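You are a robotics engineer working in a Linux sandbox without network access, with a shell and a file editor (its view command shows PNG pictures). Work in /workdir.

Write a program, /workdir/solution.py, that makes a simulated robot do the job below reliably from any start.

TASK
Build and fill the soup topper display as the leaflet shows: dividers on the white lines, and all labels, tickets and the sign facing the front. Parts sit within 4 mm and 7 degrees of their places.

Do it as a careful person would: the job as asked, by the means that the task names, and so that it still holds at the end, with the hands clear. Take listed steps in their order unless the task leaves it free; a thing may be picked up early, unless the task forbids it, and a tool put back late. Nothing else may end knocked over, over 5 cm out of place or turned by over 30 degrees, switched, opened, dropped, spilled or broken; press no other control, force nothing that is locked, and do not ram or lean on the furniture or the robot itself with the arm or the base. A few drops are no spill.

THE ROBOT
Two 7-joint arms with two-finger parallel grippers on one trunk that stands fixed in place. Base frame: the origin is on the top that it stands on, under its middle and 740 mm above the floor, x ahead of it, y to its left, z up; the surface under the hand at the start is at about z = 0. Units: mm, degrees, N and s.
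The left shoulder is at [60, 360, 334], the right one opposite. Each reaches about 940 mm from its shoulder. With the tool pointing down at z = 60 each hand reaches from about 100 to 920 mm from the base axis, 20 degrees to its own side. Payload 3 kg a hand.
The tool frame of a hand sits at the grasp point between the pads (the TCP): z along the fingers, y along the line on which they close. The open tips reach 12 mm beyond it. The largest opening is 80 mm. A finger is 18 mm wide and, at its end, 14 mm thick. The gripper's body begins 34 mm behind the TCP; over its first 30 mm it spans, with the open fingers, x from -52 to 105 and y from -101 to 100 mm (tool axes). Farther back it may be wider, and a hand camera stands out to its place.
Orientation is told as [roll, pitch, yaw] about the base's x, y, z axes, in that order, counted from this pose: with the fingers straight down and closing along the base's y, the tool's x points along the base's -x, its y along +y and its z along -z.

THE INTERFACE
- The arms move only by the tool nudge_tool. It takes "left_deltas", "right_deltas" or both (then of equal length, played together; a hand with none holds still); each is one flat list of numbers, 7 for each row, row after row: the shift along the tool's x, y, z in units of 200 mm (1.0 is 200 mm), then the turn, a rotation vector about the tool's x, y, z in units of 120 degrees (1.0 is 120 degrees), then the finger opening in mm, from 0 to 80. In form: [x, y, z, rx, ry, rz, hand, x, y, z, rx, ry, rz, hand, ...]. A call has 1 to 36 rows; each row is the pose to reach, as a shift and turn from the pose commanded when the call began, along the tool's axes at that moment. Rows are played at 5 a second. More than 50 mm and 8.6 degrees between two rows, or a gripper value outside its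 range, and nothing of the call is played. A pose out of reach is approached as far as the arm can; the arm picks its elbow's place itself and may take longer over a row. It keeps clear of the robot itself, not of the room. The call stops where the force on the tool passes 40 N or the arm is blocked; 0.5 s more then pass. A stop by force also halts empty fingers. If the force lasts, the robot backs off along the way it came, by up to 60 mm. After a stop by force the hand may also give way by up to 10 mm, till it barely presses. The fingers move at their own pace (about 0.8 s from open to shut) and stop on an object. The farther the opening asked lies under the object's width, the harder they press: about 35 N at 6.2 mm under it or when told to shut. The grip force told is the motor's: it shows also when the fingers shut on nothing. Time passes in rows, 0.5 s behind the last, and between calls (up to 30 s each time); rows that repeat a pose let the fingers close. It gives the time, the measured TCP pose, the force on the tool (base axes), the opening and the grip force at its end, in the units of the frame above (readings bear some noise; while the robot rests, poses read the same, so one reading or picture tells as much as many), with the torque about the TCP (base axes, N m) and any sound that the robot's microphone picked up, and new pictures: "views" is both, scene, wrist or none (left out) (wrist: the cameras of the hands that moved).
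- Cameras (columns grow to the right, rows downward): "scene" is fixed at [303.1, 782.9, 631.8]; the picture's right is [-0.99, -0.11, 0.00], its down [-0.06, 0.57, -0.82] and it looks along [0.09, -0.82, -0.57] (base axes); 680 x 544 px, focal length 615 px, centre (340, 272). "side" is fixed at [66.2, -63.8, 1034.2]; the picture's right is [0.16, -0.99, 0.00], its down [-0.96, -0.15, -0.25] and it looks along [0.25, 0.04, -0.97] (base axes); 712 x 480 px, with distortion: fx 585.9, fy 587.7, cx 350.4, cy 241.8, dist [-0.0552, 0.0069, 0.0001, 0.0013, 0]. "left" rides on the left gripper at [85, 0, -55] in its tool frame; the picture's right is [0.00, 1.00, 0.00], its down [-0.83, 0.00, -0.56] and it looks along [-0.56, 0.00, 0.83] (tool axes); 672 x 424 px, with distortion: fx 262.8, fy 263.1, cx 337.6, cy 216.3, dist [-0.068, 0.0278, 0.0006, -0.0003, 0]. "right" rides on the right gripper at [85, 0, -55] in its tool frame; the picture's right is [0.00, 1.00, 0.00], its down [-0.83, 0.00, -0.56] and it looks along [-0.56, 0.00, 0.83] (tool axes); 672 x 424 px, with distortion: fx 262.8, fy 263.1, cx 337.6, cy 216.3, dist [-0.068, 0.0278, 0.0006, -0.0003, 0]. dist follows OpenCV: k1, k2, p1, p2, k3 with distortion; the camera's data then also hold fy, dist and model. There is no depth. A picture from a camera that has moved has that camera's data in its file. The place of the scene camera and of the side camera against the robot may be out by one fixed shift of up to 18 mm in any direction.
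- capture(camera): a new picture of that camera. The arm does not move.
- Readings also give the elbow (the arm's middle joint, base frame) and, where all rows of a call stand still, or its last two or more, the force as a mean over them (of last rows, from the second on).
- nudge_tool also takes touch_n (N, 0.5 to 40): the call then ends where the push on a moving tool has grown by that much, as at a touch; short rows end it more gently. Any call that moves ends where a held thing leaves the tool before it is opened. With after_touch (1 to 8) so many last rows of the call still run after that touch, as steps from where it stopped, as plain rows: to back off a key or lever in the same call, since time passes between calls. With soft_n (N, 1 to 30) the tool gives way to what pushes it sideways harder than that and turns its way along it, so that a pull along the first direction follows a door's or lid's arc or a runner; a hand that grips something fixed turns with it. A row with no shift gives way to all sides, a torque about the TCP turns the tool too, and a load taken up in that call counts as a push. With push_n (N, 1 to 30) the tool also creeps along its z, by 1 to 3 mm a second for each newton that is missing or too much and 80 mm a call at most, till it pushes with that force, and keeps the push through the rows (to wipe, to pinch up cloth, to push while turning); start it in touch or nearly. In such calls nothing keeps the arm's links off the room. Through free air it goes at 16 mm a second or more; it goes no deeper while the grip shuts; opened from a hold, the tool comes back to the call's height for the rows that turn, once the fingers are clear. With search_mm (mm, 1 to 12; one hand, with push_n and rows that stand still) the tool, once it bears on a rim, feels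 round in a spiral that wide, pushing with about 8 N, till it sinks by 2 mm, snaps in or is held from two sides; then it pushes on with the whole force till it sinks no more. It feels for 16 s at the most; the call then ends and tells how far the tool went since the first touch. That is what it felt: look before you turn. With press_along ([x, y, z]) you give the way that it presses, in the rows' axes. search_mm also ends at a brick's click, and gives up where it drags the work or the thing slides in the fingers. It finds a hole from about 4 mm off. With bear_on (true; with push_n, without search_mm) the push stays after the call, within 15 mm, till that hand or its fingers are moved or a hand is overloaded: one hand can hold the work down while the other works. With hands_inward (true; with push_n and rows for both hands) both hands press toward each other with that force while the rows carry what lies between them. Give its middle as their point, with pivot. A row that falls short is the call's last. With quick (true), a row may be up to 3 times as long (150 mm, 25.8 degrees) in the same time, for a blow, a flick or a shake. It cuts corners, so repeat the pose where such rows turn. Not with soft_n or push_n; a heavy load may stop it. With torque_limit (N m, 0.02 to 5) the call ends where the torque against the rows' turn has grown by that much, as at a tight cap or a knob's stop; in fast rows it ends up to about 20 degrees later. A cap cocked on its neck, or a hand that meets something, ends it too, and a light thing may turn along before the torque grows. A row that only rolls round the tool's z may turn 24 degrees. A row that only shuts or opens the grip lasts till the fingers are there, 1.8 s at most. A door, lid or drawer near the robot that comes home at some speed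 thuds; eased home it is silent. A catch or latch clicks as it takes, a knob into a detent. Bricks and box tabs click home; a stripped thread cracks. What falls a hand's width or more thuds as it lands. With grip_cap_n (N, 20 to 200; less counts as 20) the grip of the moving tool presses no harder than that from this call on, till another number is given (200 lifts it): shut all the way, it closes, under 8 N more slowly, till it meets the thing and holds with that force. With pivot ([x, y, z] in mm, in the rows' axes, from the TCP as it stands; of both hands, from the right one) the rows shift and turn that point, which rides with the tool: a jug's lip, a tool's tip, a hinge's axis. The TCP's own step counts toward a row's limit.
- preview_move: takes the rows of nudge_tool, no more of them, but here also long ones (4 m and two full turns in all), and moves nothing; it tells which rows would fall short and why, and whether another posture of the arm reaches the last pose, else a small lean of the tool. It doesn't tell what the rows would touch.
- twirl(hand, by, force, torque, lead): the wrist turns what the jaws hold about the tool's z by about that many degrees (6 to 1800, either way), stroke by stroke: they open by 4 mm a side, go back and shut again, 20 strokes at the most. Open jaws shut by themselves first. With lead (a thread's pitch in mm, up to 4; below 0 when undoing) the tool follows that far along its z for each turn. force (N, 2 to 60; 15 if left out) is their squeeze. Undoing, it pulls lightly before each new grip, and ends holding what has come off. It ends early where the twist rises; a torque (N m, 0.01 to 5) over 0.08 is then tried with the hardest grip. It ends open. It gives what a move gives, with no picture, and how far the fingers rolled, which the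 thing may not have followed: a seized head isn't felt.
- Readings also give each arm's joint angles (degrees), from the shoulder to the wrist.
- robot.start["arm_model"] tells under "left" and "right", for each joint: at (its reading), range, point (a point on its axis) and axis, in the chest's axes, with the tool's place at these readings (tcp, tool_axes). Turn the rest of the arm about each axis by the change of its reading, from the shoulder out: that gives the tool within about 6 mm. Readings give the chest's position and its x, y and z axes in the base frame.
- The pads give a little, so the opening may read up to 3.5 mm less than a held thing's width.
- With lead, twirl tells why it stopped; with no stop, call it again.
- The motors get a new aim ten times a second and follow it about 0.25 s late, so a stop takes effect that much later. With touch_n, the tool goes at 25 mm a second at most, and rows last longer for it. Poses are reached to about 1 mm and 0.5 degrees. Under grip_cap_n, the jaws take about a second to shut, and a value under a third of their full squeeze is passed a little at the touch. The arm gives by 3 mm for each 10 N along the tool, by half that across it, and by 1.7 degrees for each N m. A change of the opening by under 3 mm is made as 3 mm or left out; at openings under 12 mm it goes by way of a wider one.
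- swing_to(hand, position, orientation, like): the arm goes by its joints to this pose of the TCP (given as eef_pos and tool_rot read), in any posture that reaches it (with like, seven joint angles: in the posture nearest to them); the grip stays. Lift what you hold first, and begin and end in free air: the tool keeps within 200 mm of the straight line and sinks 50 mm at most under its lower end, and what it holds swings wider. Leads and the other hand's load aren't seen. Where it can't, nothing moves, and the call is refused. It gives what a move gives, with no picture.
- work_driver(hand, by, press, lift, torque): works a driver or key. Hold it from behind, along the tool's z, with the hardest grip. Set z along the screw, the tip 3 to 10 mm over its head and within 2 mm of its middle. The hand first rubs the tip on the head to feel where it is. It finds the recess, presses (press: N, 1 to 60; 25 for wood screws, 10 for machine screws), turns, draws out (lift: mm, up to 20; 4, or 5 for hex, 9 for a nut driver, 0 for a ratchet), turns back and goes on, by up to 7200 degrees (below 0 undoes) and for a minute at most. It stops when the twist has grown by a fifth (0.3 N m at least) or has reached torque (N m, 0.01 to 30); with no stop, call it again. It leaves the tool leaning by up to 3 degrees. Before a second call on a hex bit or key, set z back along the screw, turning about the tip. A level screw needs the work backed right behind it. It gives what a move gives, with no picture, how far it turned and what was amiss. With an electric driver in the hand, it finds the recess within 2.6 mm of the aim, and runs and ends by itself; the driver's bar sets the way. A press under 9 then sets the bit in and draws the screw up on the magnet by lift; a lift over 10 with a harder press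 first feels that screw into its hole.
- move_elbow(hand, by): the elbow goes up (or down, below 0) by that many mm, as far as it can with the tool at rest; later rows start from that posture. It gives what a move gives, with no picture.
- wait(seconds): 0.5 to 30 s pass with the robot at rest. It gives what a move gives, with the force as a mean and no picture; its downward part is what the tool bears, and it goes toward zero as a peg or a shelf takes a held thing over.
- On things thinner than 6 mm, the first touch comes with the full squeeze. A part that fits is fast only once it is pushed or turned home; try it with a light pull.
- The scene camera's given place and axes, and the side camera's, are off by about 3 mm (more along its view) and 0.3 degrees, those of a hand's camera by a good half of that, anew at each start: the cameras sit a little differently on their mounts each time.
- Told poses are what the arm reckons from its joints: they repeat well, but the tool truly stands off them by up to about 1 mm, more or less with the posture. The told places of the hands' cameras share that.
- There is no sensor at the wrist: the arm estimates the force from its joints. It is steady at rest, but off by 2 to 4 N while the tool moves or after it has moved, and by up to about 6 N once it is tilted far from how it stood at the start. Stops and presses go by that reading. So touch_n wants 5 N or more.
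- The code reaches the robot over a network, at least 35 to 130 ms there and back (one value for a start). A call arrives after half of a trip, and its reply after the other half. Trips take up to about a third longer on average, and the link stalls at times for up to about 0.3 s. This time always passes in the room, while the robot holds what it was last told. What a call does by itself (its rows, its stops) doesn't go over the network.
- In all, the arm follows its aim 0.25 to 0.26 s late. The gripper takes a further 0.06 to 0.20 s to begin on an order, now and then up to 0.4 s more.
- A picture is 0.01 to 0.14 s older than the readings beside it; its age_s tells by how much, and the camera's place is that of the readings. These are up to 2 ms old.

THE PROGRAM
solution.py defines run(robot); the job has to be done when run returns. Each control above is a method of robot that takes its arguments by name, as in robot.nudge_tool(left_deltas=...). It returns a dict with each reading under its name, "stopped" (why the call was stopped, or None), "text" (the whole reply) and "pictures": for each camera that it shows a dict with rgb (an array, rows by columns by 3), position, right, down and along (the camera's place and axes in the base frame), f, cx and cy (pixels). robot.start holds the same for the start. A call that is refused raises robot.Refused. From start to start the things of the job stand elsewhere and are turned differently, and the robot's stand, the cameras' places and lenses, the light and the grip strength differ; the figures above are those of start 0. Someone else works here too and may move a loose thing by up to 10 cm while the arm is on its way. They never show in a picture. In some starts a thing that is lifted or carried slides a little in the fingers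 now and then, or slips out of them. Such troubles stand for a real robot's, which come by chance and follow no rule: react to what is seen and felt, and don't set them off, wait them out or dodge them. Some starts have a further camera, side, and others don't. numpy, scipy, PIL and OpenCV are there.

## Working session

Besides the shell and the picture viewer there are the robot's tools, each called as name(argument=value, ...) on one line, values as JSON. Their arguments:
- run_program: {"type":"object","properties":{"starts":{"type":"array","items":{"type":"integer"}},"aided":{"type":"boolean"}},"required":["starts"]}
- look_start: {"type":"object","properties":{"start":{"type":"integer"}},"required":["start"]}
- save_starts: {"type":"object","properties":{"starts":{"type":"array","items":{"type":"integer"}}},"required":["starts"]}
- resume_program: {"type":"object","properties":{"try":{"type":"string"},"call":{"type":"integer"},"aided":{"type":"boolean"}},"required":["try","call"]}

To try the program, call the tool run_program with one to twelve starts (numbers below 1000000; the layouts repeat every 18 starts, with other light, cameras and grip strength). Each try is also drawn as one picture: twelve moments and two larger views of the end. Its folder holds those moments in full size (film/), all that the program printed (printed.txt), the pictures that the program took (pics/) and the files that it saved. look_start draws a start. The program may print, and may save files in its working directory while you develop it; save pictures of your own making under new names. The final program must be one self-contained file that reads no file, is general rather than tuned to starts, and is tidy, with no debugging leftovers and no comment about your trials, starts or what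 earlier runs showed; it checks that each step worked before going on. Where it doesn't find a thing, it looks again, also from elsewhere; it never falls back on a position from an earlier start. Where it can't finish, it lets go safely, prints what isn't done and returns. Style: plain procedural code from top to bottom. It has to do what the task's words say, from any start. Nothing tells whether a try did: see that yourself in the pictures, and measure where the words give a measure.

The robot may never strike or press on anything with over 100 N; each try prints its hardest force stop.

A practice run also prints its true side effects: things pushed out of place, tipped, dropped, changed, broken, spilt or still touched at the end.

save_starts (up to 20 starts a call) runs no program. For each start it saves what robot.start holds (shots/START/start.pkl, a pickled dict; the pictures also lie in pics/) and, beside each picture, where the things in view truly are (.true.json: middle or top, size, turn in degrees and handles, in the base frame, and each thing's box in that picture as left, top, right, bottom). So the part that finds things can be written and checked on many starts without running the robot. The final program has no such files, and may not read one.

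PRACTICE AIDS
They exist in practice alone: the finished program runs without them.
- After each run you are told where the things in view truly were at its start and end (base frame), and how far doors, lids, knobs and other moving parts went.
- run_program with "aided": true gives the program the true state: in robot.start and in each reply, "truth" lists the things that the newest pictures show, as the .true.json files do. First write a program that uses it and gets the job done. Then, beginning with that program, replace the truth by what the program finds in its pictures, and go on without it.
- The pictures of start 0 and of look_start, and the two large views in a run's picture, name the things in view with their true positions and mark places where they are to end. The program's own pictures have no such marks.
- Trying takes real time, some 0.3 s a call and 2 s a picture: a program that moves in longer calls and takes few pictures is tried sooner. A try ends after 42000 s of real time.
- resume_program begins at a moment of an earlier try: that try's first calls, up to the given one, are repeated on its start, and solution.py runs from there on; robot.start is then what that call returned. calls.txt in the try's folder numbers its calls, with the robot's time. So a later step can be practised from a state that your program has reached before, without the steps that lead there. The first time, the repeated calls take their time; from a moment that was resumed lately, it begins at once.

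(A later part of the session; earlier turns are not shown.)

```bash
cd /workdir && cat dev/p5_room.py dev/p6_find.py
```

```text
# ---------------------------------------------------------------- keeping clear of things

def hand_bounds(opening):
    """Boxes around the hand in the tool frame, each with the margin that it keeps."""
    rows = [(-22, 22, -101, 101, -80, -34, 5), (-31, 31, -101, 101, -112, -65, 5),  # body
            (-52, -20, -18, 18, -82, -45, 3), (72, 112, -20, 20, -85, -48, 5), (25, 95, -14, 14, -115, -70, 5),
            (-46, 46, -90, 90, -155, -110, 5), (-52, 52, -52, 52, -290, -150, 5)]  # wrist
    for side in (1, -1):
        for x, y0, y1, z0, z1 in ((9, 0, 14, -8, 12), (10, 2, 20, -21, -8), (11, 6, 26, -34, -21)):
            rows.append((-x, x, *sorted(side * (opening / 2 + y) for y in (y0, y1)), z0, z1, 1))
    return np.array(rows, float)


def box_distance(points, bounds):
    """Distance of each point from each box; below 0 inside."""
    beyond = np.maximum(bounds[:, 0:6:2] - points[:, None], points[:, None] - bounds[:, 1:6:2])
    return np.linalg.norm(np.maximum(beyond, 0), axis=-1) + np.minimum(beyond.max(-1), 0)


def forearm(cell, hand, tool):
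    """Points along the forearm, with the elbow up."""
    joint, axis = apply(tool, (0, 0, -207)), tool[:3, 2]
    back = cell.shoulder[hand] + (0, 0, 300) - joint
    wrist = joint + 88 * unit(back - axis * (back @ axis))
    out = wrist - cell.shoulder[hand]
    length = np.linalg.norm(out)
    along = np.clip((length ** 2 + 327 ** 2 - 393 ** 2) / (2 * length), -327, 327)
    up = unit(np.array([0, 0, 1.0]) - unit(out) * unit(out)[2])
    elbow = cell.shoulder[hand] + unit(out) * along + up * np.sqrt(327 ** 2 - along ** 2)
    return wrist + np.outer((0, 0.2, 0.4), elbow - wrist)


def obstacles(cell, *but):
    """The surface points of all that stands about, and the thing that each belongs to."""
    things = [thing for thing in others(cell, *but) if thing.hand is None]
    points = np.vstack([apply(thing.pose, thing.kind.cloud) for thing in things])
    owners = np.repeat(np.arange(len(things)), [len(thing.kind.cloud) for thing in things])
    tall = (points[:, 2] > 110) & np.array([thing.kind is not ARM_FOOT for thing in things])[owners]
    return Record(things=things, points=points, owners=owners, tall=tall)


def load_room(scene, kind, pose):
    """How far a thing at that pose is from all else."""
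    local = (scene.points - pose[:3, 3]) @ pose[:3, :3]
    near = (np.abs(local - kind.middle) < kind.size / 2 + 30).all(1)
    floor = apply(pose, np.vstack([solid.corners for solid in kind.solids]))[:, 2].min()
    return min(floor, box_distance(local[near], kind.bounds).min(initial=30))


def hand_room(cell, scene, hand, tool, opening):
    """How much room the hand has to each thing of the scene, and last to the bench and its walls."""
    bounds = hand_bounds(opening)
    room = np.full(len(scene.things) + 1, 30.0)
    local = (scene.points - tool[:3, 3]) @ tool[:3, :3]
    near = ((local > (-85, -135, -320)) & (local < (145, 135, 45))).all(1)
    np.minimum.at(room, scene.owners[near], (box_distance(local[near], bounds) - bounds[:, 6]).min(1))
    arm = forearm(cell, hand, tool)
    np.minimum.at(room, scene.owners[scene.tall],
                  np.linalg.norm(scene.points[scene.tall, None] - arm, axis=-1).min(1) - 68)
    middles = apply(tool, (bounds[:, 0:6:2] + bounds[:, 1:6:2]) / 2)
    halves = (bounds[:, 1:6:2] - bounds[:, 0:6:2]) / 2 @ np.abs(tool[:3, :3]).T + bounds[:, 6:]
    (_, back), (right, _) = bench(cell)
    room[-1] = min(30, (middles - halves)[:, 2].min(), back - 8 - (middles + halves)[:, 0].max(),
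                   (middles - halves)[:, 1].min() - right - 8)
    return room


def room_at(cell, scene, hand, station, opening, load=None):
    """The least room of the hand and of its load, which is a kind and its pose in the tool."""
    tool = tool_at(station)
    room = hand_room(cell, scene, hand, tool, opening).min()
    return room if load is None else min(room, load_room(scene, load[0], tool @ load[1]))


def pushed_out(cell, hand, station):
    """The station moved away from the arms' feet and the mast, to where the hand can turn freely."""
    station = np.array(station, float)
    for centre, least in ((np.zeros(2), 200), (cell.shoulder[OTHER[hand]][:2], 250), (cell.shoulder[hand][:2], 330)):
        away = station[:2] - centre
        station[:2] += unit(away) * max(0, least - np.linalg.norm(away))
    return station


def route(cell, scene, hand, start, end, opening, load=None):
    """The lowest clear way from one station to another, as stations without the first; or None."""
    ends = [room_at(cell, scene, hand, station, opening, load) for station in (start, end)]
    far = np.linalg.norm(start[:3] - end[:3]) > 60 or np.abs(start[3:] - end[3:]).max() > 20
    lowest = max(min(start[2], end[2]), 140 if load is None and far else 0)
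    for height in lowest + np.array([0, 15, 30, 50, 75, 100, 135, 175, 220, 280]):
        ups = [np.r_[station[:2], max(station[2], height), station[3:]] for station in (start, end)]
        outs = [pushed_out(cell, hand, up) if far else up for up in ups]
        middle = [pushed_out(cell, hand, outs[0] + (outs[1] - outs[0]) * k) for k in (1 / 3, 2 / 3)] if far else []
        for way in ([outs[0], *middle, outs[1], end], [ups[0], outs[0], *middle, outs[1], ups[1], end]):
            for station in between([start, *way], 14, 7):
                needed = min(12, *(min(room - 1, 4) + max(0, np.linalg.norm(station[:2] - at[:2]) - 15) / 5
                                   for room, at in zip(ends, (start, end))))
                if room_at(cell, scene, hand, station, opening, load) < needed:
                    break
            else:
                return way
    return None


def travel(cell, hand, end, check=False):
    """Take the hand, with what it holds, to a station."""
    thing = held_by(cell, hand)
    load = thing and (thing.kind, thing.in_tool)
    opening = max(cell.opening[hand], cell.readings[hand + "_grip_width"])
    way = route(cell, obstacles(cell), hand, station_now(cell, hand), np.array(end, float), opening, load)
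    if way is None or (check and not in_reach(cell, hand, way)):
        raise Setback("there is no clear way for the " + hand + " hand")
    if not move(cell, hand, way, step=30 if thing else 45):
        raise Setback("the " + hand + " hand was stopped on its way")


def park(cell, hand):
    if not cell.parked[hand]:
        (_, back), (right, _) = bench(cell)
        spots = {"left": (320, 680, 430, 0, 0, 40), "right": (min(520, back - 160), right + 170, 500, 0, 0, 0)}
        travel(cell, hand, spots[hand])
        cell.parked[hand] = True
# ---------------------------------------------------------------- finding the things

SURVEY = {"left": [(430, 280, 400, 0, 30, 0), (420, 190, 380, 0, 10, -90)],
          "right": [(430, -280, 400, 0, 30, 0), (420, -200, 380, 0, 15, 90), (450, -250, 370, 0, 10, 170)]}
SECOND_SURVEY = {"left": [(480, 200, 420, 0, 20, -140), (430, 120, 420, 0, 35, -30)],
                 "right": [(430, -120, 420, 0, 35, 30), (430, -300, 400, 0, 20, -70)]}


def bench(cell):
    """Least and most x and y of the bench that the base stands on."""
    x, y = cell.bench_middle
    return (max(x + FRONT_EDGE, 0), x + BACK_WALL), (y + RIGHT_WALL, y + LEFT_EDGE)


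def around(cell, pose, reach):
    return [(max(low, middle - reach), min(high, middle + reach))
            for middle, (low, high) in zip(pose[:2, 3], bench(cell))]


def first_look(cell, stations):
    """Pictures from high above, taken before anything is known of the bench."""
    views = []
    for hand in SIDE:
        for station in stations[hand]:
            if move(cell, hand, [np.array(station, float)]):
                views.append(look(cell, hand))
        move(cell, hand, [np.array([450, 340 * SIDE[hand], 420, 0, 0, 0], float)])
    return views


def fit_base(cell, views, guess, spread=STANDING):
    pose, support = fit(cell, views, cell.base, guess, spread, reaches=(3, 2, 1.5))
    if support < 0.55:
        plate = new_thing("plate", PLATE)
        known, cell.base.pose = cell.base.pose, None
        rough = fit(cell, views, plate, guess, STANDING, reaches=(14, 9, 5, 3))[0]
        cell.base.pose = known
        return max((pose, support), fit(cell, views, cell.base, rough, spread, reaches=(3, 2, 1.5)),
                   key=lambda pair: pair[1])
    return pose, support


def find_base(cell, views):
    plate = new_thing("plate", PLATE)
    rough = search(cell, views, plate, ((120, 700), (-400, 400)), count=3)
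    if rough is None or colour_match(cell, views, plate, rough)[0] < 0.6:
        return None
    turns = [rough @ frame(angles=(0, 0, turn)) for turn in (0, 90, 180, 270)]
    return max((fit_base(cell, views, turn) for turn in turns), key=lambda pair: pair[1])[0]


def find_block(cell, views):
    rough = search(cell, views, cell.block, bench(cell), count=2)
    if rough is None or colour_match(cell, views, cell.block, rough)[0] < 0.6:
        return None
    pose = fit(cell, views, cell.block, rough, STANDING, reaches=(10, 6, 4, 2.5, 2))[0]
    ways = [pose, pose @ frame(angles=(0, 0, 180))]
    if cell.block.last_pose is not None:
        return min(ways, key=lambda way: gap(way, cell.block.last_pose)[1])
    sign = new_thing("sign", SIGN)
    return max(ways, key=lambda way: colour_match(cell, views, sign, way @ frame((STAND_X, 0, BLOCK_TOP)))[0])


def find_leaflet(cell, views):
    rough = search(cell, views, cell.leaflet, bench(cell), count=3)
    if rough is None or colour_match(cell, views, cell.leaflet, rough)[0] < 0.6:
        return None
    return fit(cell, views, cell.leaflet, rough, STANDING, reaches=(20, 14, 8, 4, 3))[0]


def find_loose(cell, views, thing, region):
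    pose = search(cell, views, thing, region, count=3)
    if pose is None:
        return None
    match, seen = colour_match(cell, views, thing, pose)
    log("  found", thing.name, pose[:3, 3], yaw(pose), "match", round(match, 2), int(seen))  #dev
    if match < 0.55 or seen < 80:
        return None
    thing.views = list(views)
    return level(fit(cell, views, thing, pose, STANDING, reaches=(3, 2, 2))[0])


def find_all(cell, views):
    """Look in the pictures for whatever is lost; True if nothing is any more."""
    for thing, finder in ((cell.base, find_base), (cell.leaflet, find_leaflet), (cell.block, find_block)):
        if thing.pose is None:
            pose = finder(cell, views)
            if pose is None:
                return False
            put(cell, thing, level(pose))
            log("  found", thing.name, pose[:3, 3], yaw(pose))  #dev
        if cell.bench_middle is None:
            cell.bench_middle = cell.base.pose[:2, 3].copy()
    if not cell.stocked:
        stock_block(cell, views)
    for thing in cell.things:
        if thing.pose is None:
            pose = find_loose(cell, views, thing, bench(cell))
            if pose is not None:
                put(cell, thing, pose)
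    return all(thing.pose is not None for thing in cell.things)


def stock_block(cell, views):
    """Note the parts that stand in the block's holders; the tickets are told by their colours."""
    parts = [(new_thing("divider", DIVIDER), frame((0, y, BLOCK_TOP))) for y in RAILS]
    parts.append((new_thing("sign", SIGN), frame((STAND_X, 0, BLOCK_TOP))))
    tickets = [new_thing(colour + " ticket", kind) for colour, kind in TICKETS.items()]
    holders = [frame((HOLDER_X, y, BLOCK_TOP)) for y in HOLDERS]
    matches = [[colour_match(cell, views, ticket, cell.block.pose @ holder)[0] for holder in holders]
               for ticket in tickets]
    parts += [(tickets[i], holders[j]) for i, j in zip(*linear_sum_assignment(matches, maximize=True))]
    log("  tickets", np.round(matches, 2).tolist())  #dev
    for thing, place in parts:
        thing.on, thing.place = cell.block, place
        put(cell, thing, cell.block.pose @ place)
        cell.things.append(thing)
    cell.stocked = True


def calibrate(cell, hand):
    """Find how the hand's camera truly sits, from pictures of the base taken all round it."""
    shots = []
    for turn, pitch, height in ((200, 0, 190), (160, 15, 200), (90, 0, 185), (-40, 0, 200), (20, 25, 190), (0, 0, 110)):
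        station = np.array([*cell.base.pose[:2, 3], height, 0, pitch, -SIDE[hand] * turn])
        station[:2] += (25 - 2.5 * pitch) * unit(tool_at(station)[:2, 0])
        try:
            travel(cell, hand, station)
        except Setback:
            continue
        view = look(cell, hand)
        pose, support = fit_base(cell, [view], cell.base.pose, (8, 8, 8, 1, 1, 2))
        log("  calibration view", pose[:3, 3], round(support, 2))  #dev
        if support > 0.45:
            edges = outline(cell, view, cell.base, pose)
            shots.append((view, edges[:, :3], *find_edges(view, edges, pose, 1.5)))

    def errors(state):
        correction, pose = frame(state[:3], state[3:6]), level(cell.base.pose) @ frame(state[6:9], state[9:12])
        slack = state[12:].reshape(-1, 3)  # the arm stands a little off its told pose in each picture
        parts = [((project(view, apply(pose, points) + off, view.told @ correction) - pixels) * normal).sum(1) * weight
                 for (view, points, pixels, normal, weight), off in zip(shots, slack)]
        priors = np.array([0.1] * 3 + [1.0] * 3 + [0.02, 0.02, 3, 5, 5, 0.1] + [1.5] * slack.size)
        return np.concatenate(parts + [state * priors])

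    if len(shots) >= 3:
        state = least_squares(errors, np.zeros(12 + 3 * len(shots)), loss="soft_l1", f_scale=0.5, max_nfev=30).x
        cell.correction[hand] = frame(state[:3], state[3:6])
        put(cell, cell.base, level(cell.base.pose) @ frame(state[6:9], state[9:12]))
        log("  calibrated", hand, np.round(state[:6], 2).tolist(), cell.base.pose[:3, 3], state[12:])  #dev
    cell.calibrated[hand] = True


def look_nearby(cell, thing):
    """Look for a lost thing from close by, first in the seat that it came from."""
    hand, views = cell.working, []
    for turn in (0, 90, 180):
        try:
            travel(cell, hand, station_of(cell, hand, frame((*thing.last_pose[:2, 3], 190), (0, 0, turn)) @ DOWN), check=True)
        except Setback:
            continue
        views.append(look(cell, hand))
    log("  truth", [t for t in (cell.robot.truth or []) if thing.name.split()[0] in t["name"] and thing.name.split()[-1] in t["name"]])  #dev
    carrier, place = thing.home or (None, None)
    if views and carrier is not None:
        locate_carrier(cell, views[0], carrier)
        guess = carrier.pose @ place
        pose, support = fit(cell, views, thing, guess, seat_spread(thing), guess, (8, 5, 3, 2, 1.5))
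        log("  in its old seat?", round(support, 2))  #dev
        if support > 0.6:
            thing.on, thing.place = carrier, place
            return put(cell, thing, pose)
    if views and thing.kind in PRODUCTS.values():
        pose = find_loose(cell, views, thing, around(cell, thing.last_pose, 150))
        if pose is not None:
            put(cell, thing, pose)


def survey(cell):
    """Look over the bench until all that is lost is found again."""
    for thing in cell.things:
        if thing.pose is None and thing.kind.grips:
            look_nearby(cell, thing)
            if thing.pose is None and thing.kind not in PRODUCTS.values(): raise RuntimeError("lost " + thing.name)  #dev
    if all(thing.pose is not None for thing in cell.things):
        return
    views = []
    for stations in (SURVEY, SECOND_SURVEY):
        for hand in sorted(SIDE, key=cell.parked.get):
            park(cell, OTHER[hand])
            for station in stations[hand]:
                try:
                    travel(cell, hand, station)
                except Setback:
                    continue
                views.append(look(cell, hand))
                check_around(cell, views[-1])
            travel(cell, hand, (450, 340 * SIDE[hand], 420, 0, 0, 0))
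            if find_all(cell, views):
                return
    raise Setback("not found: " + ", ".join(thing.name for thing in cell.things if thing.pose is None))


def check_around(cell, view, *but):
    """Notice loose things that are no longer where they were; True if all are."""
    unchanged = True
    for thing in others(cell, *but):
        if thing.kind.grips and thing.on is None and thing.hand is None:
            match, seen = colour_match(cell, [view], thing, thing.pose)
            if match < 0.5 and seen > 300:
                log("  not there any more:", thing.name, thing.pose[:3, 3], round(match, 2), int(seen))  #dev
                lose(thing)
                unchanged = False
    return unchanged


def seat_spread(thing):
    """How a thing can be off its seat: along its slot, and leaning across it."""
    if thing.kind is DIVIDER:
        return (10, 0.7, 0.7, 2.5, 0.3, 0.7)
    if thing.kind in PRODUCTS.values():
        return (4, 3, 0.7, 0.5, 0.5, 10)
    return (0.7, 1.5, 0.7, 0.3, 3, 1.5)


def locate_carrier(cell, view, carrier):
    if carrier is cell.base:
        pose, support = fit_base(cell, [view], level(carrier.pose), (10, 10, 0.2, 0.1, 0.1, 5))
    else:
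        pose, support = fit(cell, [view], carrier, level(carrier.pose), (10, 10, 0.05, 0.03, 0.03, 5))
    log("   ", carrier.name, pose[:3, 3], round(yaw(pose), 2), "support", "%.2f swell %.2f" % (support, fit.swell))  #dev
    if support < 0.3:
        carrier.pose = None
        raise Setback("the " + carrier.name + " is not where it was")
    put(cell, carrier, pose)


def locate(cell, view, thing):
    """Measure a thing that stands close before the camera."""
    if thing.on is not None:
        locate_carrier(cell, view, thing.on)
        guess = thing.on.pose @ thing.place
        pose, support = fit(cell, [view], thing, guess, seat_spread(thing), guess, (8, 5, 3, 2, 1.5))
    else:
        if colour_match(cell, [view], thing, thing.pose)[0] < 0.5:
            thing.views = []
        thing.views = thing.views[-8:] + [view]
        images = votes(cell, thing.views, thing, apply(thing.pose, thing.kind.middle))
        guess = best_turn(thing.views, images, thing.kind, level(thing.pose))[1]
        pose, support = fit(cell, [view], thing, guess, (25, 25, 0.05, 0.03, 0.03, 20))
    log("   ", thing.name, pose[:3, 3], yaw(pose), "support", round(support, 2), err(cell, thing, pose))  #dev
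    if support < 0.35:
        lose(thing)
        raise Setback("the " + thing.name + " is not where it was")
    put(cell, thing, pose)


def locate_load(cell, view, thing):
    """Measure how a thing sits in the fingers: as it was taken, unless the picture clearly tells of a slide."""
    guess, spin = view.tool @ thing.taken, 12 if thing.kind is BOTTLE else 0.2
    pose, support = fit(cell, [view], thing, guess, (1, 0.7, 0.05, 0.2, 0.05, spin), view.tool, (4, 3, 2, 1.5))
    steps = np.arange(-9, 9.1)
    slid, better = max((fit(cell, [view], thing, guess, (3, 0.5, 3, 0.4, 3, spin), view.tool, (3, 2, 1.5), start)
                        for start in best_shifts(cell, view, thing, guess, view.tool, (steps, [0], steps, [0], steps, [0]))),
                       key=lambda pair: pair[1] - 0.005 * sum(gap(pair[0], guess)))
    log("    held", thing.name, "%.2f %.2f" % (support, better), vec(np.linalg.inv(view.tool) @ pose @ np.linalg.inv(thing.taken)), vec(np.linalg.inv(view.tool) @ slid @ np.linalg.inv(thing.taken)), err(cell, thing, pose), err(cell, thing, slid))  #dev
    if better > support + 0.06:
        pose, support, thing.taken = slid, better, np.linalg.inv(view.tool) @ slid
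    if support < 0.25:
        raise Setback("the " + thing.name + " cannot be seen in the fingers")
    thing.in_tool = np.linalg.inv(view.tool) @ pose
    put(cell, thing, pose)
```

```bash
cd /workdir && cat dev/p7_plan.py dev/p8_do.py
```

```text
# ---------------------------------------------------------------- choosing a hand and a grip

def straightened(pose):
    """The pose without its small lean: whichever axis is nearest to the vertical becomes vertical."""
    axis = np.argmax(np.abs(pose[2, :3]))
    new = pose.copy()
    lean = np.cross(pose[:3, axis] * np.sign(pose[2, axis]), (0, 0, 1))
    new[:3, :3] = Rotation.from_rotvec(lean).as_matrix() @ pose[:3, :3]
    return new


def strain(cell, hand, tool):
    """How awkward a tool pose is for an arm; infinite where it is not worth trying."""
    pitch = np.degrees(np.arctan2(tool[2, 0], -tool[2, 2]))
    if abs(tool[2, 1]) > 0.2 or not -32 < pitch < 62:
        return np.inf
    out = apply(tool, (0, 0, -190)) - cell.shoulder[hand]
    near, far = np.linalg.norm(out[:2]), np.linalg.norm(out)
    bearing = np.degrees(np.arctan2(out[1], out[0]))
    roll = abs(station_of(cell, hand, tool)[5] - bearing + SIDE[hand] * 45)
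    if near < 245 or far > 790 or roll > 172:
        return np.inf
    return max(pitch, -2 * pitch) * 0.7 + max(0, 295 - near) + max(0, far - 700) * 0.4 + max(0, roll - 140)


def free_height(scene, kind, pose):
    """How far a thing has to go straight up from a pose to be clear of all around it."""
    return next((height for height in range(12, 170, 3) if load_room(scene, kind, raised(pose, height)) > 6), None)


def way_in(cell, hand, tool, height):
    """The stations around a tool pose: drawn back, just above it, there, and lifted by the height."""
    above = raised(tool, 24)
    return [station_of(cell, hand, pose) for pose in (above @ frame((0, 0, -41)), above, tool, raised(tool, height + 12))]


def room_along(cell, scene, hand, stations, opening):
    return np.min([hand_room(cell, scene, hand, tool_at(station), opening)
                   for station in [stations[0], *between(stations[:3], 13, 7), *between(stations[1::2], 13, 7)]], 0)


def candidates(cell, things, goals):
    """Every hand and grip that might take one of the things to one of the goals, the easiest first."""
    found = []
    for thing in things:
        pose = straightened(thing.pose)
        for grip in thing.kind.grips:
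            take = pose @ grip.pose
            for hand in SIDE:
                cost = strain(cell, hand, take) + grip.cost + 15 * (hand != cell.working)
                for goal, extra in goals if cost < np.inf else ():
                    leave = goal @ grip.pose
                    total = cost + extra + strain(cell, hand, leave) + 5 * (leave[0, 0] + 1)
                    if total < np.inf:
                        found.append(Record(thing=thing, hand=hand, grip=grip, goal=goal, cost=total))
    return sorted(found, key=lambda plan: plan.cost)


def lay_out(cell, plan):
    """Work out a plan's ways in and out, and what stands in them."""
    thing, grip, hand = plan.thing, plan.grip, plan.hand
    pose, rest = straightened(thing.pose), obstacles(cell, thing)
    plan.lift, plan.drop = free_height(rest, thing.kind, pose), free_height(rest, thing.kind, plan.goal)
    plan.blockers, plan.room = [None], -1
    if plan.lift and plan.drop:
        plan.take = way_in(cell, hand, pose @ grip.pose, plan.lift)
        plan.leave = way_in(cell, hand, plan.goal @ grip.pose, plan.drop)
        room = np.minimum(room_along(cell, rest, hand, plan.take, grip.width + grip.spare),
                          room_along(cell, rest, hand, plan.leave, grip.width + RELEASE))
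        alone = (thing.kind.cloud - grip.pose[:3, 3]) @ grip.pose[:3, :3]
        if box_distance(alone, hand_bounds(grip.width + grip.spare)).min() > 2:
            plan.blockers = [[*rest.things, None][k] for k in np.flatnonzero(room < 0)]
            plan.room = room.min()


def workable(cell, plan):
    """Whether the arm can do the whole of a plan from where it is."""
    hand, grip = plan.hand, plan.grip
    load = (plan.thing.kind, np.linalg.inv(grip.pose))
    carry = route(cell, obstacles(cell, plan.thing), hand, plan.take[3], plan.leave[3], grip.width, load)
    if carry is None:
        return False
    take_over(cell, hand)
    come = route(cell, obstacles(cell), hand, station_now(cell, hand), plan.take[0], grip.width + grip.spare)
    return come is not None and in_reach(cell, hand, come + plan.take[2:] + carry + plan.leave[2::-2])


def take_over(cell, hand):
    park(cell, OTHER[hand])
    cell.working = hand
    if not cell.calibrated[hand]:
        calibrate(cell, hand)


def choose(cell, things, goals):
    """The best plan that can be done now, else None, and the loose things that spoil the best other one."""
    clear, blockers, tried = [], None, 0
    plans = candidates(cell, things, goals)[:250]
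    for k, plan in enumerate(plans):
        lay_out(cell, plan)
        if not plan.blockers:
            plan.cost += 2 * max(0, 6 - plan.room)
            clear.append(plan)
        elif blockers is None and all(one and one.kind in PRODUCTS.values() and one.on is None
                                      for one in plan.blockers):
            blockers = plan.blockers
        clear.sort(key=lambda one: one.cost)
        while clear and tried < 30 and (k + 1 == len(plans) or clear[0].cost <= plans[k + 1].cost):
            best, tried = clear.pop(0), tried + 1
            log("  try", best.thing.name, best.hand, best.take[2], best.leave[2], "cost", best.cost, "room", best.room)  #dev
            if workable(cell, best):
                return best, None
    return None, blockers


def free_spots(cell, thing):
    """Poses on the open bench where a product may wait, each with its cost."""
    (_, back), (right, left) = bench(cell)
    spots = grid(np.arange(180, back - 130, 25), np.arange(right + 130, left - 130, 25))
    scene = obstacles(cell, thing)
    room = cKDTree(scene.points[scene.points[:, 2] < 200, :2]).query(spots)[0]
    from_base = np.abs((spots - cell.base.pose[:2, 3]) @ cell.base.pose[:2, :2])
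    feet = np.array([np.linalg.norm(spots - shoulder[:2], axis=1) for shoulder in cell.shoulder.values()])
    costs = np.linalg.norm(spots - thing.pose[:2, 3], axis=1) / 15 + np.maximum(0, 115 - room)
    costs += np.maximum(0, 310 - feet.min(0)) / 3
    costs[(room < 55) | ((from_base[:, 0] < 235) & (from_base[:, 1] < 215))] = np.inf
    chosen = []
    while len(chosen) < 4 and costs.min() < np.inf:
        best = np.argmin(costs)
        chosen += [(frame((*spots[best], 0), (0, 0, turn)), costs[best] + abs(turn) / 8)
                   for turn in range(-135, 181, 45)]
        costs[np.linalg.norm(spots - spots[best], axis=1) < 70] = np.inf
    return chosen
# ---------------------------------------------------------------- picking up and setting down

RELEASE = 9.0  # how much wider than a thing the fingers open to let it go
RETRIES = ((0, 0), (0, 0), (0, 1), (0, -1), (1, 0), (-1, 0), (1, 1), (-1, -1), (1, -1), (-1, 1))


def lower(cell, hand, tool, step):
    """Go down to a tool pose, and stop at a touch; gives how far above it the hand ends."""
    move(cell, hand, [station_of(cell, hand, tool, cell.readings[hand + "_joint angles"][6])], step, touch_n=7)
    return tool_now(cell, hand)[2, 3] - tool[2, 3]


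def go(cell, hand, *tools, step=25):
    """A short straight move through tool poses."""
    joint = cell.readings[hand + "_joint angles"][6]
    if not move(cell, hand, [station_of(cell, hand, tool, joint) for tool in tools], step):
        raise Setback("the " + hand + " hand was stopped")


def pick_up(cell, plan):
    """Grip and lift a thing as planned; False if a closer look calls for a new plan."""
    thing, hand, grip = plan.thing, plan.hand, plan.grip
    cell.opening[hand] = min(80.0, grip.width + grip.spare)
    travel(cell, hand, plan.take[0])
    view, planned = look(cell, hand), straightened(thing.pose)
    locate(cell, view, thing)
    shift, turn = gap(planned, straightened(thing.pose))
    lay_out(cell, plan)
    if not check_around(cell, view, thing) or shift > 15 or turn > 20 or plan.blockers:
        log("  new plan needed", shift, turn, [one and one.name for one in plan.blockers])  #dev
        return False
    back, above, there, _ = [tool_at(station) for station in plan.take]
    go(cell, hand, *[back] * (shift > 3 or turn > 5), above)
    if lower(cell, hand, there, 4) > 3:
        go(cell, hand, above, back)
        raise Setback("the fingers met something above the " + thing.name)
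    set_fingers(cell, hand, 0, grip_cap_n=thing.kind.squeeze)
    log("  gripped", cell.readings[hand + "_grip_width"], cell.readings[hand + "_grasp_force"], cell.readings[hand + "_ft_force"])  #dev
    if not grips_well(cell, hand, grip):
        set_fingers(cell, hand, grip.width + grip.spare)
        go(cell, hand, above, back)
        raise Setback("the fingers missed the " + thing.name)
    there = tool_now(cell, hand)
    thing.in_tool = np.linalg.inv(there) @ straightened(thing.pose)
    thing.in_tool[1, 3] = np.linalg.inv(grip.pose)[1, 3]
    thing.hand, thing.grip, thing.taken = hand, grip, thing.in_tool
    thing.home = (thing.on, thing.place if thing.on else thing.pose)
    thing.on, thing.place, thing.views = None, None, []
    go(cell, hand, raised(there, plan.lift + 12), step=10)
    return True


def set_down(cell, thing, carrier, place):
    """Set the held thing on its seat, which is given in the carrier's frame, and let it go."""
    hand = thing.hand

    def seat():
        return (place if carrier is None else carrier.pose @ place) @ np.linalg.inv(thing.in_tool)

    scene = obstacles(cell)
    height = free_height(scene, thing.kind, seat() @ thing.in_tool)
    stations = height and way_in(cell, hand, seat(), height)
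    if not height or room_along(cell, scene, hand, stations, thing.grip.width + RELEASE).min() < -3:
        raise Setback("there is no room to set the " + thing.name + " down")
    travel(cell, hand, stations[3])
    go(cell, hand, raised(seat(), height))
    product = thing.kind in PRODUCTS.values()
    for dx, dy in RETRIES:
        for _ in range(4):
            view = look(cell, hand)
            if carrier is not None:
                locate_carrier(cell, view, carrier)
            locate_load(cell, view, thing)
            aim = frame((0.8 * dx, 0.8 * dy, 0)) @ seat()
            shift, turn = gap(raised(aim, height), tool_now(cell, hand))
            log("    off aim", vec(np.linalg.inv(tool_now(cell, hand)) @ raised(aim, height)))  #dev
            if shift < 1.5 and turn < 0.8:
                break
            go(cell, hand, raised(aim, height + 4), raised(aim, height), step=6)
        go(cell, hand, raised(aim, height - 3))
        short = lower(cell, hand, raised(aim, -1.5), 4 if product else 1.5) - 1.5
        log("  lowered: short", short, "lateral", (tool_now(cell, hand) - aim)[:2, 3], cell.readings[hand + "_ft_force"], cell.readings[hand + "_grip_width"])  #dev
        if short < 6:
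            break
        go(cell, hand, raised(aim, height + 4), raised(aim, height), step=6)
    else:
        raise Setback("the " + thing.name + " does not go into its seat")
    thing.hand, thing.on, thing.place = None, carrier, None if carrier is None else place
    set_fingers(cell, hand, thing.grip.width + RELEASE)
    put(cell, thing, place if carrier is None else carrier.pose @ place)
    above = raised(tool_now(cell, hand), 24)
    go(cell, hand, above, above @ frame((0, 0, -41)), step=12)
    locate(cell, look(cell, hand), thing)


def misfit(cell, thing):
    """How far a thing on the base is from its place, in mm and degrees."""
    centre = frame(thing.kind.middle)
    return gap(thing.pose @ centre, cell.base.pose @ thing.place @ centre)


def bring(cell, things, carrier, places):
    """Take one of the things to one of the places; gives the thing, or None and what is in the way."""
    for _ in range(5):
        if any(thing.pose is None for thing in cell.things):
            survey(cell)
        goals = [(place if carrier is None else carrier.pose @ place, cost) for place, cost in places]
        plan, blockers = choose(cell, things, goals)
        if plan is None:
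            return None, blockers
        place = places[next(k for k, (goal, _) in enumerate(goals) if goal is plan.goal)][0]
        if pick_up(cell, plan):
            set_down(cell, plan.thing, carrier, place)
            return plan.thing, None
    raise Setback("no steady view of the " + things[0].name)


def put_aside(cell, thing, depth=0):
    """Stand a product on a free spot of the bench."""
    log("aside:", thing.name, thing.pose[:3, 3])  #dev
    moved, blockers = bring(cell, [thing], None, free_spots(cell, thing))
    if moved is None and blockers and depth < 2:
        put_aside(cell, blockers[0], depth + 1)
    elif moved is None:
        raise Setback("the " + thing.name + " cannot be taken up")


# ---------------------------------------------------------------- the job

def leaflet_steps():
    """What goes where on the base, in the leaflet's order."""
    steps = [("divider", frame((0, y, FLOOR))) for y in LINES[::-1]]
    steps += [(colour + " ticket", frame((TICKET_X, LANES[colour], FLOOR))) for colour in ("yellow", "green", "red")]
    steps += [(name, frame((x, LANES[kind.colour], FLOOR)))
              for name, kind in PRODUCTS.items() for x in (PRODUCT_X, -PRODUCT_X)]
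    return steps + [("sign", frame((SIGN_X, 0, FLOOR)))]


def occupant(cell, name, place):
    return next((thing for thing in cell.things if thing.name == name and thing.on is cell.base
                 and gap(thing.place, place)[0] < 10), None)


def do_step(cell, name, place):
    """One move towards having a thing of that name in its place."""
    there = occupant(cell, name, place)
    things = [there] if there else [thing for thing in cell.things if thing.name == name and not is_placed(cell, thing)]
    places = [(place, 0)] + [(place @ frame(angles=(0, 0, 180)), 0)] * (name == "divider")
    moved, blockers = bring(cell, things, cell.base, places)
    if moved:
        return
    if blockers:
        put_aside(cell, blockers[0])
    elif name in PRODUCTS:
        put_aside(cell, things[0])
    else:
        spare = [(frame((TICKET_X, y, FLOOR)), 0) for y in LANES.values() if "ticket" in name
                 and not any(thing.on is cell.base and gap(thing.place, frame((TICKET_X, y, FLOOR)))[0] < 5
                             for thing in cell.things)]
        if not spare or not bring(cell, things, cell.base, spare)[0]:
            raise Setback("the " + name + " cannot be reached")


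def is_placed(cell, thing):
    return any(occupant(cell, name, place) is thing for name, place in leaflet_steps())


def is_done(cell, name, place):
    thing = occupant(cell, name, place)
    if thing is None or thing.pose is None or cell.base.pose is None:
        return False
    shift, turn = misfit(cell, thing)
    log("  misfit", name, shift, turn)  #dev
    return shift < 3 and turn < 5


def recover(cell):
    """After a setback: put back what a hand still holds, and draw the hands up."""
    for hand in SIDE:
        thing = held_by(cell, hand)
        if thing is not None:
            try:
                set_down(cell, thing, *thing.home)
            except Setback as setback:
                log("SETBACK in putting back", setback)  #dev
        if held_by(cell, hand):
            lower(cell, hand, raised(tool_now(cell, hand), -thing.pose[2, 3] - 5), 4)
            lose(thing)
            set_fingers(cell, hand, thing.grip.width + RELEASE)
        station = station_now(cell, hand)
        if station[2] < 170:
            move(cell, hand, [np.r_[station[:2], 180, station[3:]]], 20)


def new_cell(robot):
    start = robot.start
    cell = Record(robot=robot, readings=start, bench_middle=None, stocked=False, working="right",
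                           opening=dict.fromkeys(SIDE, 80.0), parked=dict.fromkeys(SIDE, False),
                           calibrated=dict.fromkeys(SIDE, False), correction=dict.fromkeys(SIDE, np.eye(4)),
                           grey={}, mount={}, shoulder={})
    cell.base, cell.block = new_thing("base", BASE), new_thing("block", BLOCK)
    cell.leaflet = new_thing("leaflet", LEAFLET)
    cell.things = [cell.base, cell.block, cell.leaflet, new_thing("mast", MAST, np.eye(4))]
    cell.things += [new_thing(name, kind) for name, kind in PRODUCTS.items() for _ in range(2)]
    for hand in SIDE:
        cell.mount[hand] = np.linalg.inv(tool_now(cell, hand)) @ told_camera(start["pictures"][hand])
        cell.shoulder[hand] = np.add(start["chest position"], start["arm_model"][hand]["point"][0])
        cell.things.append(new_thing("arm foot", ARM_FOOT, frame((*cell.shoulder[hand][:2], 0))))
    return cell


def run(robot):
    cell = new_cell(robot)
    views = first_look(cell, SURVEY)
    if not find_all(cell, views):
        views += first_look(cell, SECOND_SURVEY)
        if not find_all(cell, views):
            print("Not done: nothing is built; not found:", *(t.name for t in cell.things if t.pose is None))
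            return
    steps = leaflet_steps()
    for k, (name, place) in enumerate(steps):
        log("STEP", name, place[:2, 3], cell.readings["time_s"])  #dev
        for _ in range(5):
            try:
                do_step(cell, name, place)
            except Setback as setback:
                log("SETBACK", setback)  #dev
                recover(cell)
            if is_done(cell, name, place):
                break
        else:
            print("Not done:", ", ".join(name for name, _ in steps[k:]))
            break
    for hand in sorted(SIDE, key=cell.parked.get):
        park(cell, hand)
```

```bash
cd /workdir && cat dev/dry.py dev/rec.py dev/build.py dev/ed.py dev/lg.sh dev/off.py; ls dev; ls
```

```text
# planner dry run: perfect perception, no physics, rough IK
import off; from off import *
import cam
from scipy.spatial.transform import Rotation as Rot
def fk(m,q):
    T=np.eye(4); ax=[];pt=[]
    for a,p,d in zip(m['axis'],m['point'],np.subtract(q,m['at'])):
        a=np.array(a);p=np.array(p); ax.append(T[:3,:3]@a); pt.append(apply(T,p))
        M=np.eye(4); M[:3,:3]=Rot.from_rotvec(a*d,degrees=True).as_matrix(); M[:3,3]=p-M[:3,:3]@p; T=T@M
    E=np.eye(4); E[:3,:3]=np.array(m['tool_axes']).T; E[:3,3]=m['tcp']; return T@E,np.array(ax),np.array(pt)
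def ik(m,q,goal):
    goal=frame((0,0,-334))@goal; lo,hi=np.array(m['range']).T; q=np.array(q,float)
    for it in range(25):
        T,ax,pt=fk(m,q); e=np.r_[goal[:3,3]-T[:3,3],200*Rot.from_matrix(goal[:3,:3]@T[:3,:3].T).as_rotvec()]
        if np.linalg.norm(e)<.5 and it>2: return q,True
        J=np.c_[np.cross(ax,T[:3,3]-pt),200*ax].T; P=J.T@np.linalg.inv(J@J.T+30*np.eye(6))
        g=np.cross(ax,pt[3]-pt)[:,2]*(np.arange(7)<3)/1500-np.radians(np.maximum(0,q-hi+12)-np.maximum(0,lo+12-q))
        q=np.clip(q+np.degrees(np.clip(P@e+(np.eye(7)-P@J)@g*(it<3),-.3,.3)),lo,hi)
    return q,np.linalg.norm(e)<4
class Fake:
    class Refused(Exception): pass
    def __init__(s,k): s.start=cam.start(k); s.r=dict(s.start); s.truth=None; s.n=0; s.cell=None
    def play(s,kw):
        h='left' if 'left_deltas' in kw else 'right'; T=tool_at([*s.r[h+'_eef_pos'],*s.r[h+'_tool_rot']]); q=s.r[h+'_joint angles']; bad=[]
        for k,row in enumerate(np.reshape(kw[h+'_deltas'],(-1,7))):
            L=np.eye(4); L[:3,3]=row[:3]*200; L[:3,:3]=Rot.from_rotvec(row[3:6]*120,degrees=True).as_matrix(); G=T@L
            q,ok=ik(s.start['arm_model'][h],q,G)
            if not ok: bad.append((k,np.int32(q).tolist()))
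        return h,G,q,row[6],bad
    def preview_move(s,**kw):
        bad=s.play(kw)[4]; return {'text':'fall short %s'%bad[:1] if bad else 'ok'}
    def nudge_tool(s,**kw):
        h,G,q,w,bad=s.play(kw); s.n+=1
        if bad: print('   (out of reach',h,np.int32(G[:3,3]),bad[0],')')
        if 'grip_cap_n' in kw: s.w=s.plan.grip.width
        elif w>0: s.w=0
        s.r={**s.r,h+'_eef_pos':G[:3,3],h+'_tool_rot':Rot.from_matrix((G@DOWN)[:3,:3]).as_euler('xyz',degrees=True),h+'_joint angles':q,h+'_grip_width':max(w,s.w),'stopped':None}
        return s.r
def setup(cell,k):
    T=cam.truth(k); P=lambda t:frame((*t['centre'][:2],0),(0,0,t['yaw']+90)); get=lambda w:[t for t in T if w in t['name']]
    d=get('divider'); base=get('display base') or [{'centre':[{0:368}.get(k,0),8],'yaw':-90}]
    put(cell,cell.base,frame((*BASES[k],0))); cell.bench_middle=np.array(BASES[k],float)
    put(cell,cell.block,frame((*np.mean([t['centre'][:2] for t in d],0),0),(0,0,d[0]['yaw']+90))); put(cell,cell.leaflet,P(get('leaflet')[0]))
    for n in PRODUCTS:
        for th,t in zip([x for x in cell.things if x.name==n],get(n.split()[0])): put(cell,th,P(t))
    parts=[(new_thing('divider',DIVIDER),frame((0,y,BLOCK_TOP))) for y in RAILS]+[(new_thing('sign',SIGN),frame((STAND_X,0,BLOCK_TOP)))]
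    parts+=[(new_thing(c+' ticket',TICKETS[c]),frame((HOLDER_X,y,BLOCK_TOP))) for c,y in (('yellow',63),('green',0),('red',-63))]
    for th,pl in parts: th.on,th.place=cell.block,pl; put(cell,th,cell.block.pose@pl); cell.things.append(th)
    cell.stocked=True; cell.calibrated=dict.fromkeys(SIDE,True)
    for th in cell.things:
        if th.pose is None: print('   (no truth for',th.name,')'); put(cell,th,frame((BASES[k][0]+200,BASES[k][1]-450,0)))
    return True
import json,os
BASES={}
for k in range(18):
    b=[t for t in cam.truth(k) if 'display base' in t['name']]
    BASES[k]=b[0]['centre'][:2] if b else None
BASES.update({int(k):v for k,v in json.load(open('/workdir/dev/bases.json')).items()} if os.path.exists('/workdir/dev/bases.json') else {})
if __name__=='__main__':
  off.VERB='v' in sys.argv
  for k in [int(a) for a in sys.argv[1:] if a!='v']:
    R=Fake(k); R.w=0; t0=time.time(); out=[]
    if BASES[k] is None: print(k,'no base'); continue
    off.first_look=lambda c,s:[]; off.find_all=lambda c,v:setup(c,k); off.look=lambda c,h:None
    for n in ('locate','locate_load','locate_carrier'): setattr(off,n,lambda *a,**kw:None)
    off.check_around=lambda *a:True
    def pk(cell,plan,f=pick_up):
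        R.plan=plan; out.append('%s%s%s/%d%s'%(plan.hand[0].upper(),plan.thing.name[:3],'' if np.linalg.norm(plan.goal[:2,3]-cell.base.pose[:2,3])<110 else '>aside',round(plan.take[2][4]),'e' if plan.grip.width==32 else '')); return f(cell,plan)
    off.pick_up=pk
    def rc(cell,*a): out.append('SETBACK(%s)'%sys.exc_info()[1]); return recover(cell,*a)
    off.recover=rc
    try: off.run(R)
    except Exception: import traceback; traceback.print_exc()
    print(k,' '.join(out),'%ds'%(time.time()-t0),flush=True)
# development only: records every call of a try
import pickle as _pickle, time as _time
class _Rec:
    def __init__(s, robot):
        s._r=robot; s.start=robot.start; s.Refused=robot.Refused; s._f=open('rec.pkl','wb'); s.n=0; s.truth=robot.start.get('truth'); s._put('start',{},robot.start)
    def _put(s,name,kw,r):
        if isinstance(r,dict) and r.get('pictures'):
            r=dict(r); r['pictures']={k:{**p,'rgb':cv2.imencode('.png',p['rgb'],[cv2.IMWRITE_PNG_COMPRESSION,1])[1]} for k,p in r['pictures'].items()}
        _pickle.dump((name,kw,r),s._f); s._f.flush()
    def __getattr__(s,name):
        def call(**kw):
            try: r=getattr(s._r,name)(**kw)
            except s.Refused as e:
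                s._put(name,kw,'refused: '+str(e)); log('REFUSED',name,str(e)[:200]); raise
            s.n+=1
            if r.get('truth'): s.truth=r['truth']
            s._put(name,kw,r)
            if r.get('stopped'): log('   stop:',r['stopped'][:150])
            for l in r['text'].split('\n'):
                if name!='preview_move' and ('reach' in l or 'hear' in l or 'sound' in l.lower()): log('   text:',l[:200])
            return r
        return call
_log=[None,None]
def log(*a):
    if _log[0] is None: _log[0]=open('log.txt','w')
    a=[np.round(x,1).tolist() if isinstance(x,(np.ndarray,float)) else x for x in a]
    print('[%d]'%(_log[1].n if _log[1] else 0),*a,file=_log[0],flush=True)
_run=run
def run(robot):
    import traceback
    _log[1]=_Rec(robot); t=_time.process_time()
    try: _run(_log[1])
    except Exception:
        log(traceback.format_exc()); print(traceback.format_exc()[-400:])
    log('cpu',_time.process_time()-t)
def yaw(p): return float(np.degrees(np.arctan2(p[1,0],p[0,0])))
def vec(T): return np.r_[T[:3,3],Rotation.from_matrix(T[:3,:3]).as_rotvec(degrees=True)]
def err(cell,thing,pose):
    T=getattr(cell.robot,'truth',None) or []; w=thing.name.split(); c=apply(pose,thing.kind.middle)
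    T=[t for t in T if w[0] in t['name'] and w[-1] in t['name']]
    if not T: return ''
    t=min(T,key=lambda t:np.linalg.norm(t['centre']-c)); d=wrap(yaw(pose)-t['yaw']-90)
    if thing.kind is DIVIDER: d=wrap(2*d)/2
    return 'ERR %s %.1f tilt %.1f/%s'%(np.round(c-t['centre'],1).tolist(),d,np.degrees(np.arccos(min(1,pose[2,2]))),t['tilt'])
def _snap(name):
    f=globals()[name]
    def g(cell,view,thing,*a,**k):
        ix=lambda t:None if t is None else [o is t for o in cell.things].index(True)
        st=dict(things=[(t.name,t.pose,ix(t.on),t.place,t.hand,t.in_tool,t.grip and dict(vars(t.grip)),{q:getattr(t,q) for q in ('taken',) if hasattr(t,q)}) for t in cell.things],thing=ix(thing),
                correction=dict(cell.correction),grey=dict(cell.grey),hand=view.hand,bench=cell.bench_middle,args=(a,k))
        _log[1]._put('snap:'+name,st,None)
        return f(cell,view,thing,*a,**k)
    globals()[name]=g
for _n in ('locate','locate_load'): _snap(_n)
import glob,sys
src='\n\n'.join(open(f).read() for f in sorted(glob.glob('/workdir/dev/p[0-9]_*.py')))
if 'final' in sys.argv: src='\n'.join(l for l in src.split('\n') if not l.rstrip().endswith('#dev'))
else: src+='\n\n'+open('/workdir/dev/rec.py').read()
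open('/workdir/solution.py','w').write(src); compile(src,'solution.py','exec'); print(len(src.split('\n')),'lines')
def sub(f,a,b,n=1):
    s=open('/workdir/dev/'+f).read(); assert s.count(a)>=1,(f,a); assert n==0 or s.count(a)==n,(f,a,s.count(a)); open('/workdir/dev/'+f,'w').write(s.replace(a,b))
def func(f,name,new):
    import re
    s=open('/workdir/dev/'+f).read(); m=re.search(r'^def '+name+r'\(.*?(?=^\S|\Z)',s[s.index('def '+name+'('):],re.S|re.M); a=s.index('def '+name+'(')
    body=s[a:]; k=re.search(r'\n\n\n(?=\S)',body); end=a+k.start() if k else len(s.rstrip('\n'))
    open('/workdir/dev/'+f,'w').write(s[:a]+new.strip('\n')+s[end:])
#!/bin/bash
grep -v "stop: stopped in row.*changed by as much\|move ended\|calibration view" /workdir/runs/$1/log.txt | sed 's/-0\.0\b/0/g; s/\b0\.0\b/0/g; s/, /,/g; s/  */ /g' | cut -c1-${2:-200}
import sys,time; sys.path.insert(0,'/workdir/dev')
import glob as _g
for _f in sorted(_g.glob('/workdir/dev/p[0-9]_*.py')): exec(compile(open(_f).read(),_f,'exec'))
from load import load
from cam import truth
def mkcell(start):
    cell=SimpleNamespace(readings=start,grey={},correction={h:np.eye(4) for h in SIDE},mount={},opening={'left':80,'right':80},shoulder={'left':np.array([60,360,334.]),'right':np.array([60,-360,334.])})
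    for h in SIDE: cell.mount[h]=np.linalg.inv(tool_now(cell,h))@told_camera(start['pictures'][h])
    cell.base,cell.block,cell.leaflet=new_thing('base',BASE),new_thing('block',BLOCK),new_thing('leaflet',LEAFLET)
    cell.things=[cell.base,cell.block,cell.leaflet,new_thing('mast',MAST,np.eye(4))]+[new_thing('foot',ARM_FOOT,frame((60,y,0))) for y in (360,-360)]
    return cell
def views_of(cell,R):
    V=[]
    for n,kw,r in R:
        if n=='capture': V.append(make_view(cell,kw['camera'],r['pictures'][kw['camera']])); V[-1].truth=r.get('truth')
        elif isinstance(r,dict) and 'left_eef_pos' in r: cell.readings=r
    return V
def yaw(p): return float(np.degrees(np.arctan2(p[1,0],p[0,0])))
def draw(cell,v,things=None,z=2,allc=False):
    im=cv2.resize(np.clip((v.rgb*v.gain)[...,::-1]*125,0,255).astype(np.uint8),None,fx=z,fy=z,interpolation=cv2.INTER_CUBIC)
    for t in things or others(cell):
        P=t.kind.cloud if t.kind.colour is None else outline(cell,v,t,t.pose)[:,:3]
        for a in project(v,apply(t.pose,P)):
            if abs(a).max()<2000: cv2.circle(im,tuple(np.int32(((a+.5)*z-.5)*16)),12,(255,255,0),-1,cv2.LINE_AA,4)
    return im[::-1,::-1]
def log(*a):
    if VERB: print(*[np.round(x,1).tolist() if isinstance(x,(np.ndarray,float)) else x for x in a])
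VERB=False
_src=open('/workdir/dev/rec.py').read(); exec(_src[_src.index('def vec'):_src.index('def _snap')])
KINDS={'base':BASE,'block':BLOCK,'leaflet':LEAFLET,'mast':MAST,'arm foot':ARM_FOOT,'divider':DIVIDER,'sign':SIGN,**PRODUCTS,**{c+' ticket':k for c,k in TICKETS.items()}}
def snaps(run,which=None):
    """yields (call number, function, cell, view, thing) as they stood when the function was called"""
    R=load(run); n=0; start=R[0][2]; rd=start; pic={}; tr=None
    for name,kw,r in R[1:]:
        if name.startswith('snap:'):
            if which and name[5:]!=which: continue
            cell=new_cell(SimpleNamespace(start=start,truth=tr)); cell.readings=rd
            cell.correction,cell.grey,cell.bench_middle=kw['correction'],kw['grey'],kw['bench']
            cell.things=[new_thing(t[0],KINDS[t[0]],t[1]) for t in kw['things']]
            for th,t in zip(cell.things,kw['things']):
                th.on=None if t[2] is None else cell.things[t[2]]; th.place,th.hand,th.in_tool,th.grip=t[3:7]; th.grip=Record(**th.grip) if isinstance(th.grip,dict) else th.grip
                for q,v in t[7].items(): setattr(th,q,v)
            cell.base,cell.block,cell.leaflet=cell.things[:3]; cell.args=kw['args']
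            yield n,name[5:],cell,make_view(cell,kw['hand'],pic[kw['hand']]),cell.things[kw['thing']]
        elif isinstance(r,dict):
            n+=1; tr=r.get('truth') or tr
            if name=='capture': pic.update(r['pictures'])
            elif 'left_eef_pos' in r: rd=r
def crop(im,view,pts,z=2,m=40):
    H,W=im.shape[:2]; p=(project(view,pts)+.5)*z; p=np.c_[W-p[:,0],H-p[:,1]]
    a=np.clip(np.int32(p.min(0)-m),0,None); b=np.int32(p.max(0)+m); return im[a[1]:b[1],a[0]:b[0]]
def sheet(name,ims,cols):
    H=max(i.shape[0] for i in ims);W=max(i.shape[1] for i in ims)
    o=np.zeros(((len(ims)+cols-1)//cols*H,cols*W,3),np.uint8)
    for k,i in enumerate(ims): o[k//cols*H:k//cols*H+i.shape[0],k%cols*W:k%cols*W+i.shape[1]]=i
    cv2.imwrite('/workdir/view/'+name+'.png',o)
__pycache__
bases.json
build.py
calls.py
cam.py
col.py
dims.py
dims2.py
dry.py
e1.py
ed.py
ik.pkl
ikdata.py
ikfit.py
leaf.py
lg.sh
lib.py
load.py
m14.pkl
mk.py
mont.py
off.py
old
ortho.py
p0_head.py
p1_geom.py
p2_shapes.py
p3_move.py
p4_see.py
p5_room.py
p6_find.py
p7_plan.py
p8_do.py
posture.py
rec.py
replay.py
sol_012.py
t1.py
t10.py
t11.py
t12.py
t13.py
t2.py
t3.py
t4.py
t5.py
t6.py
t7.py
t8.py
t9.py
tile.py
x_survey.py
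dev
pics
runs
shots
solution.py
start0
view
```

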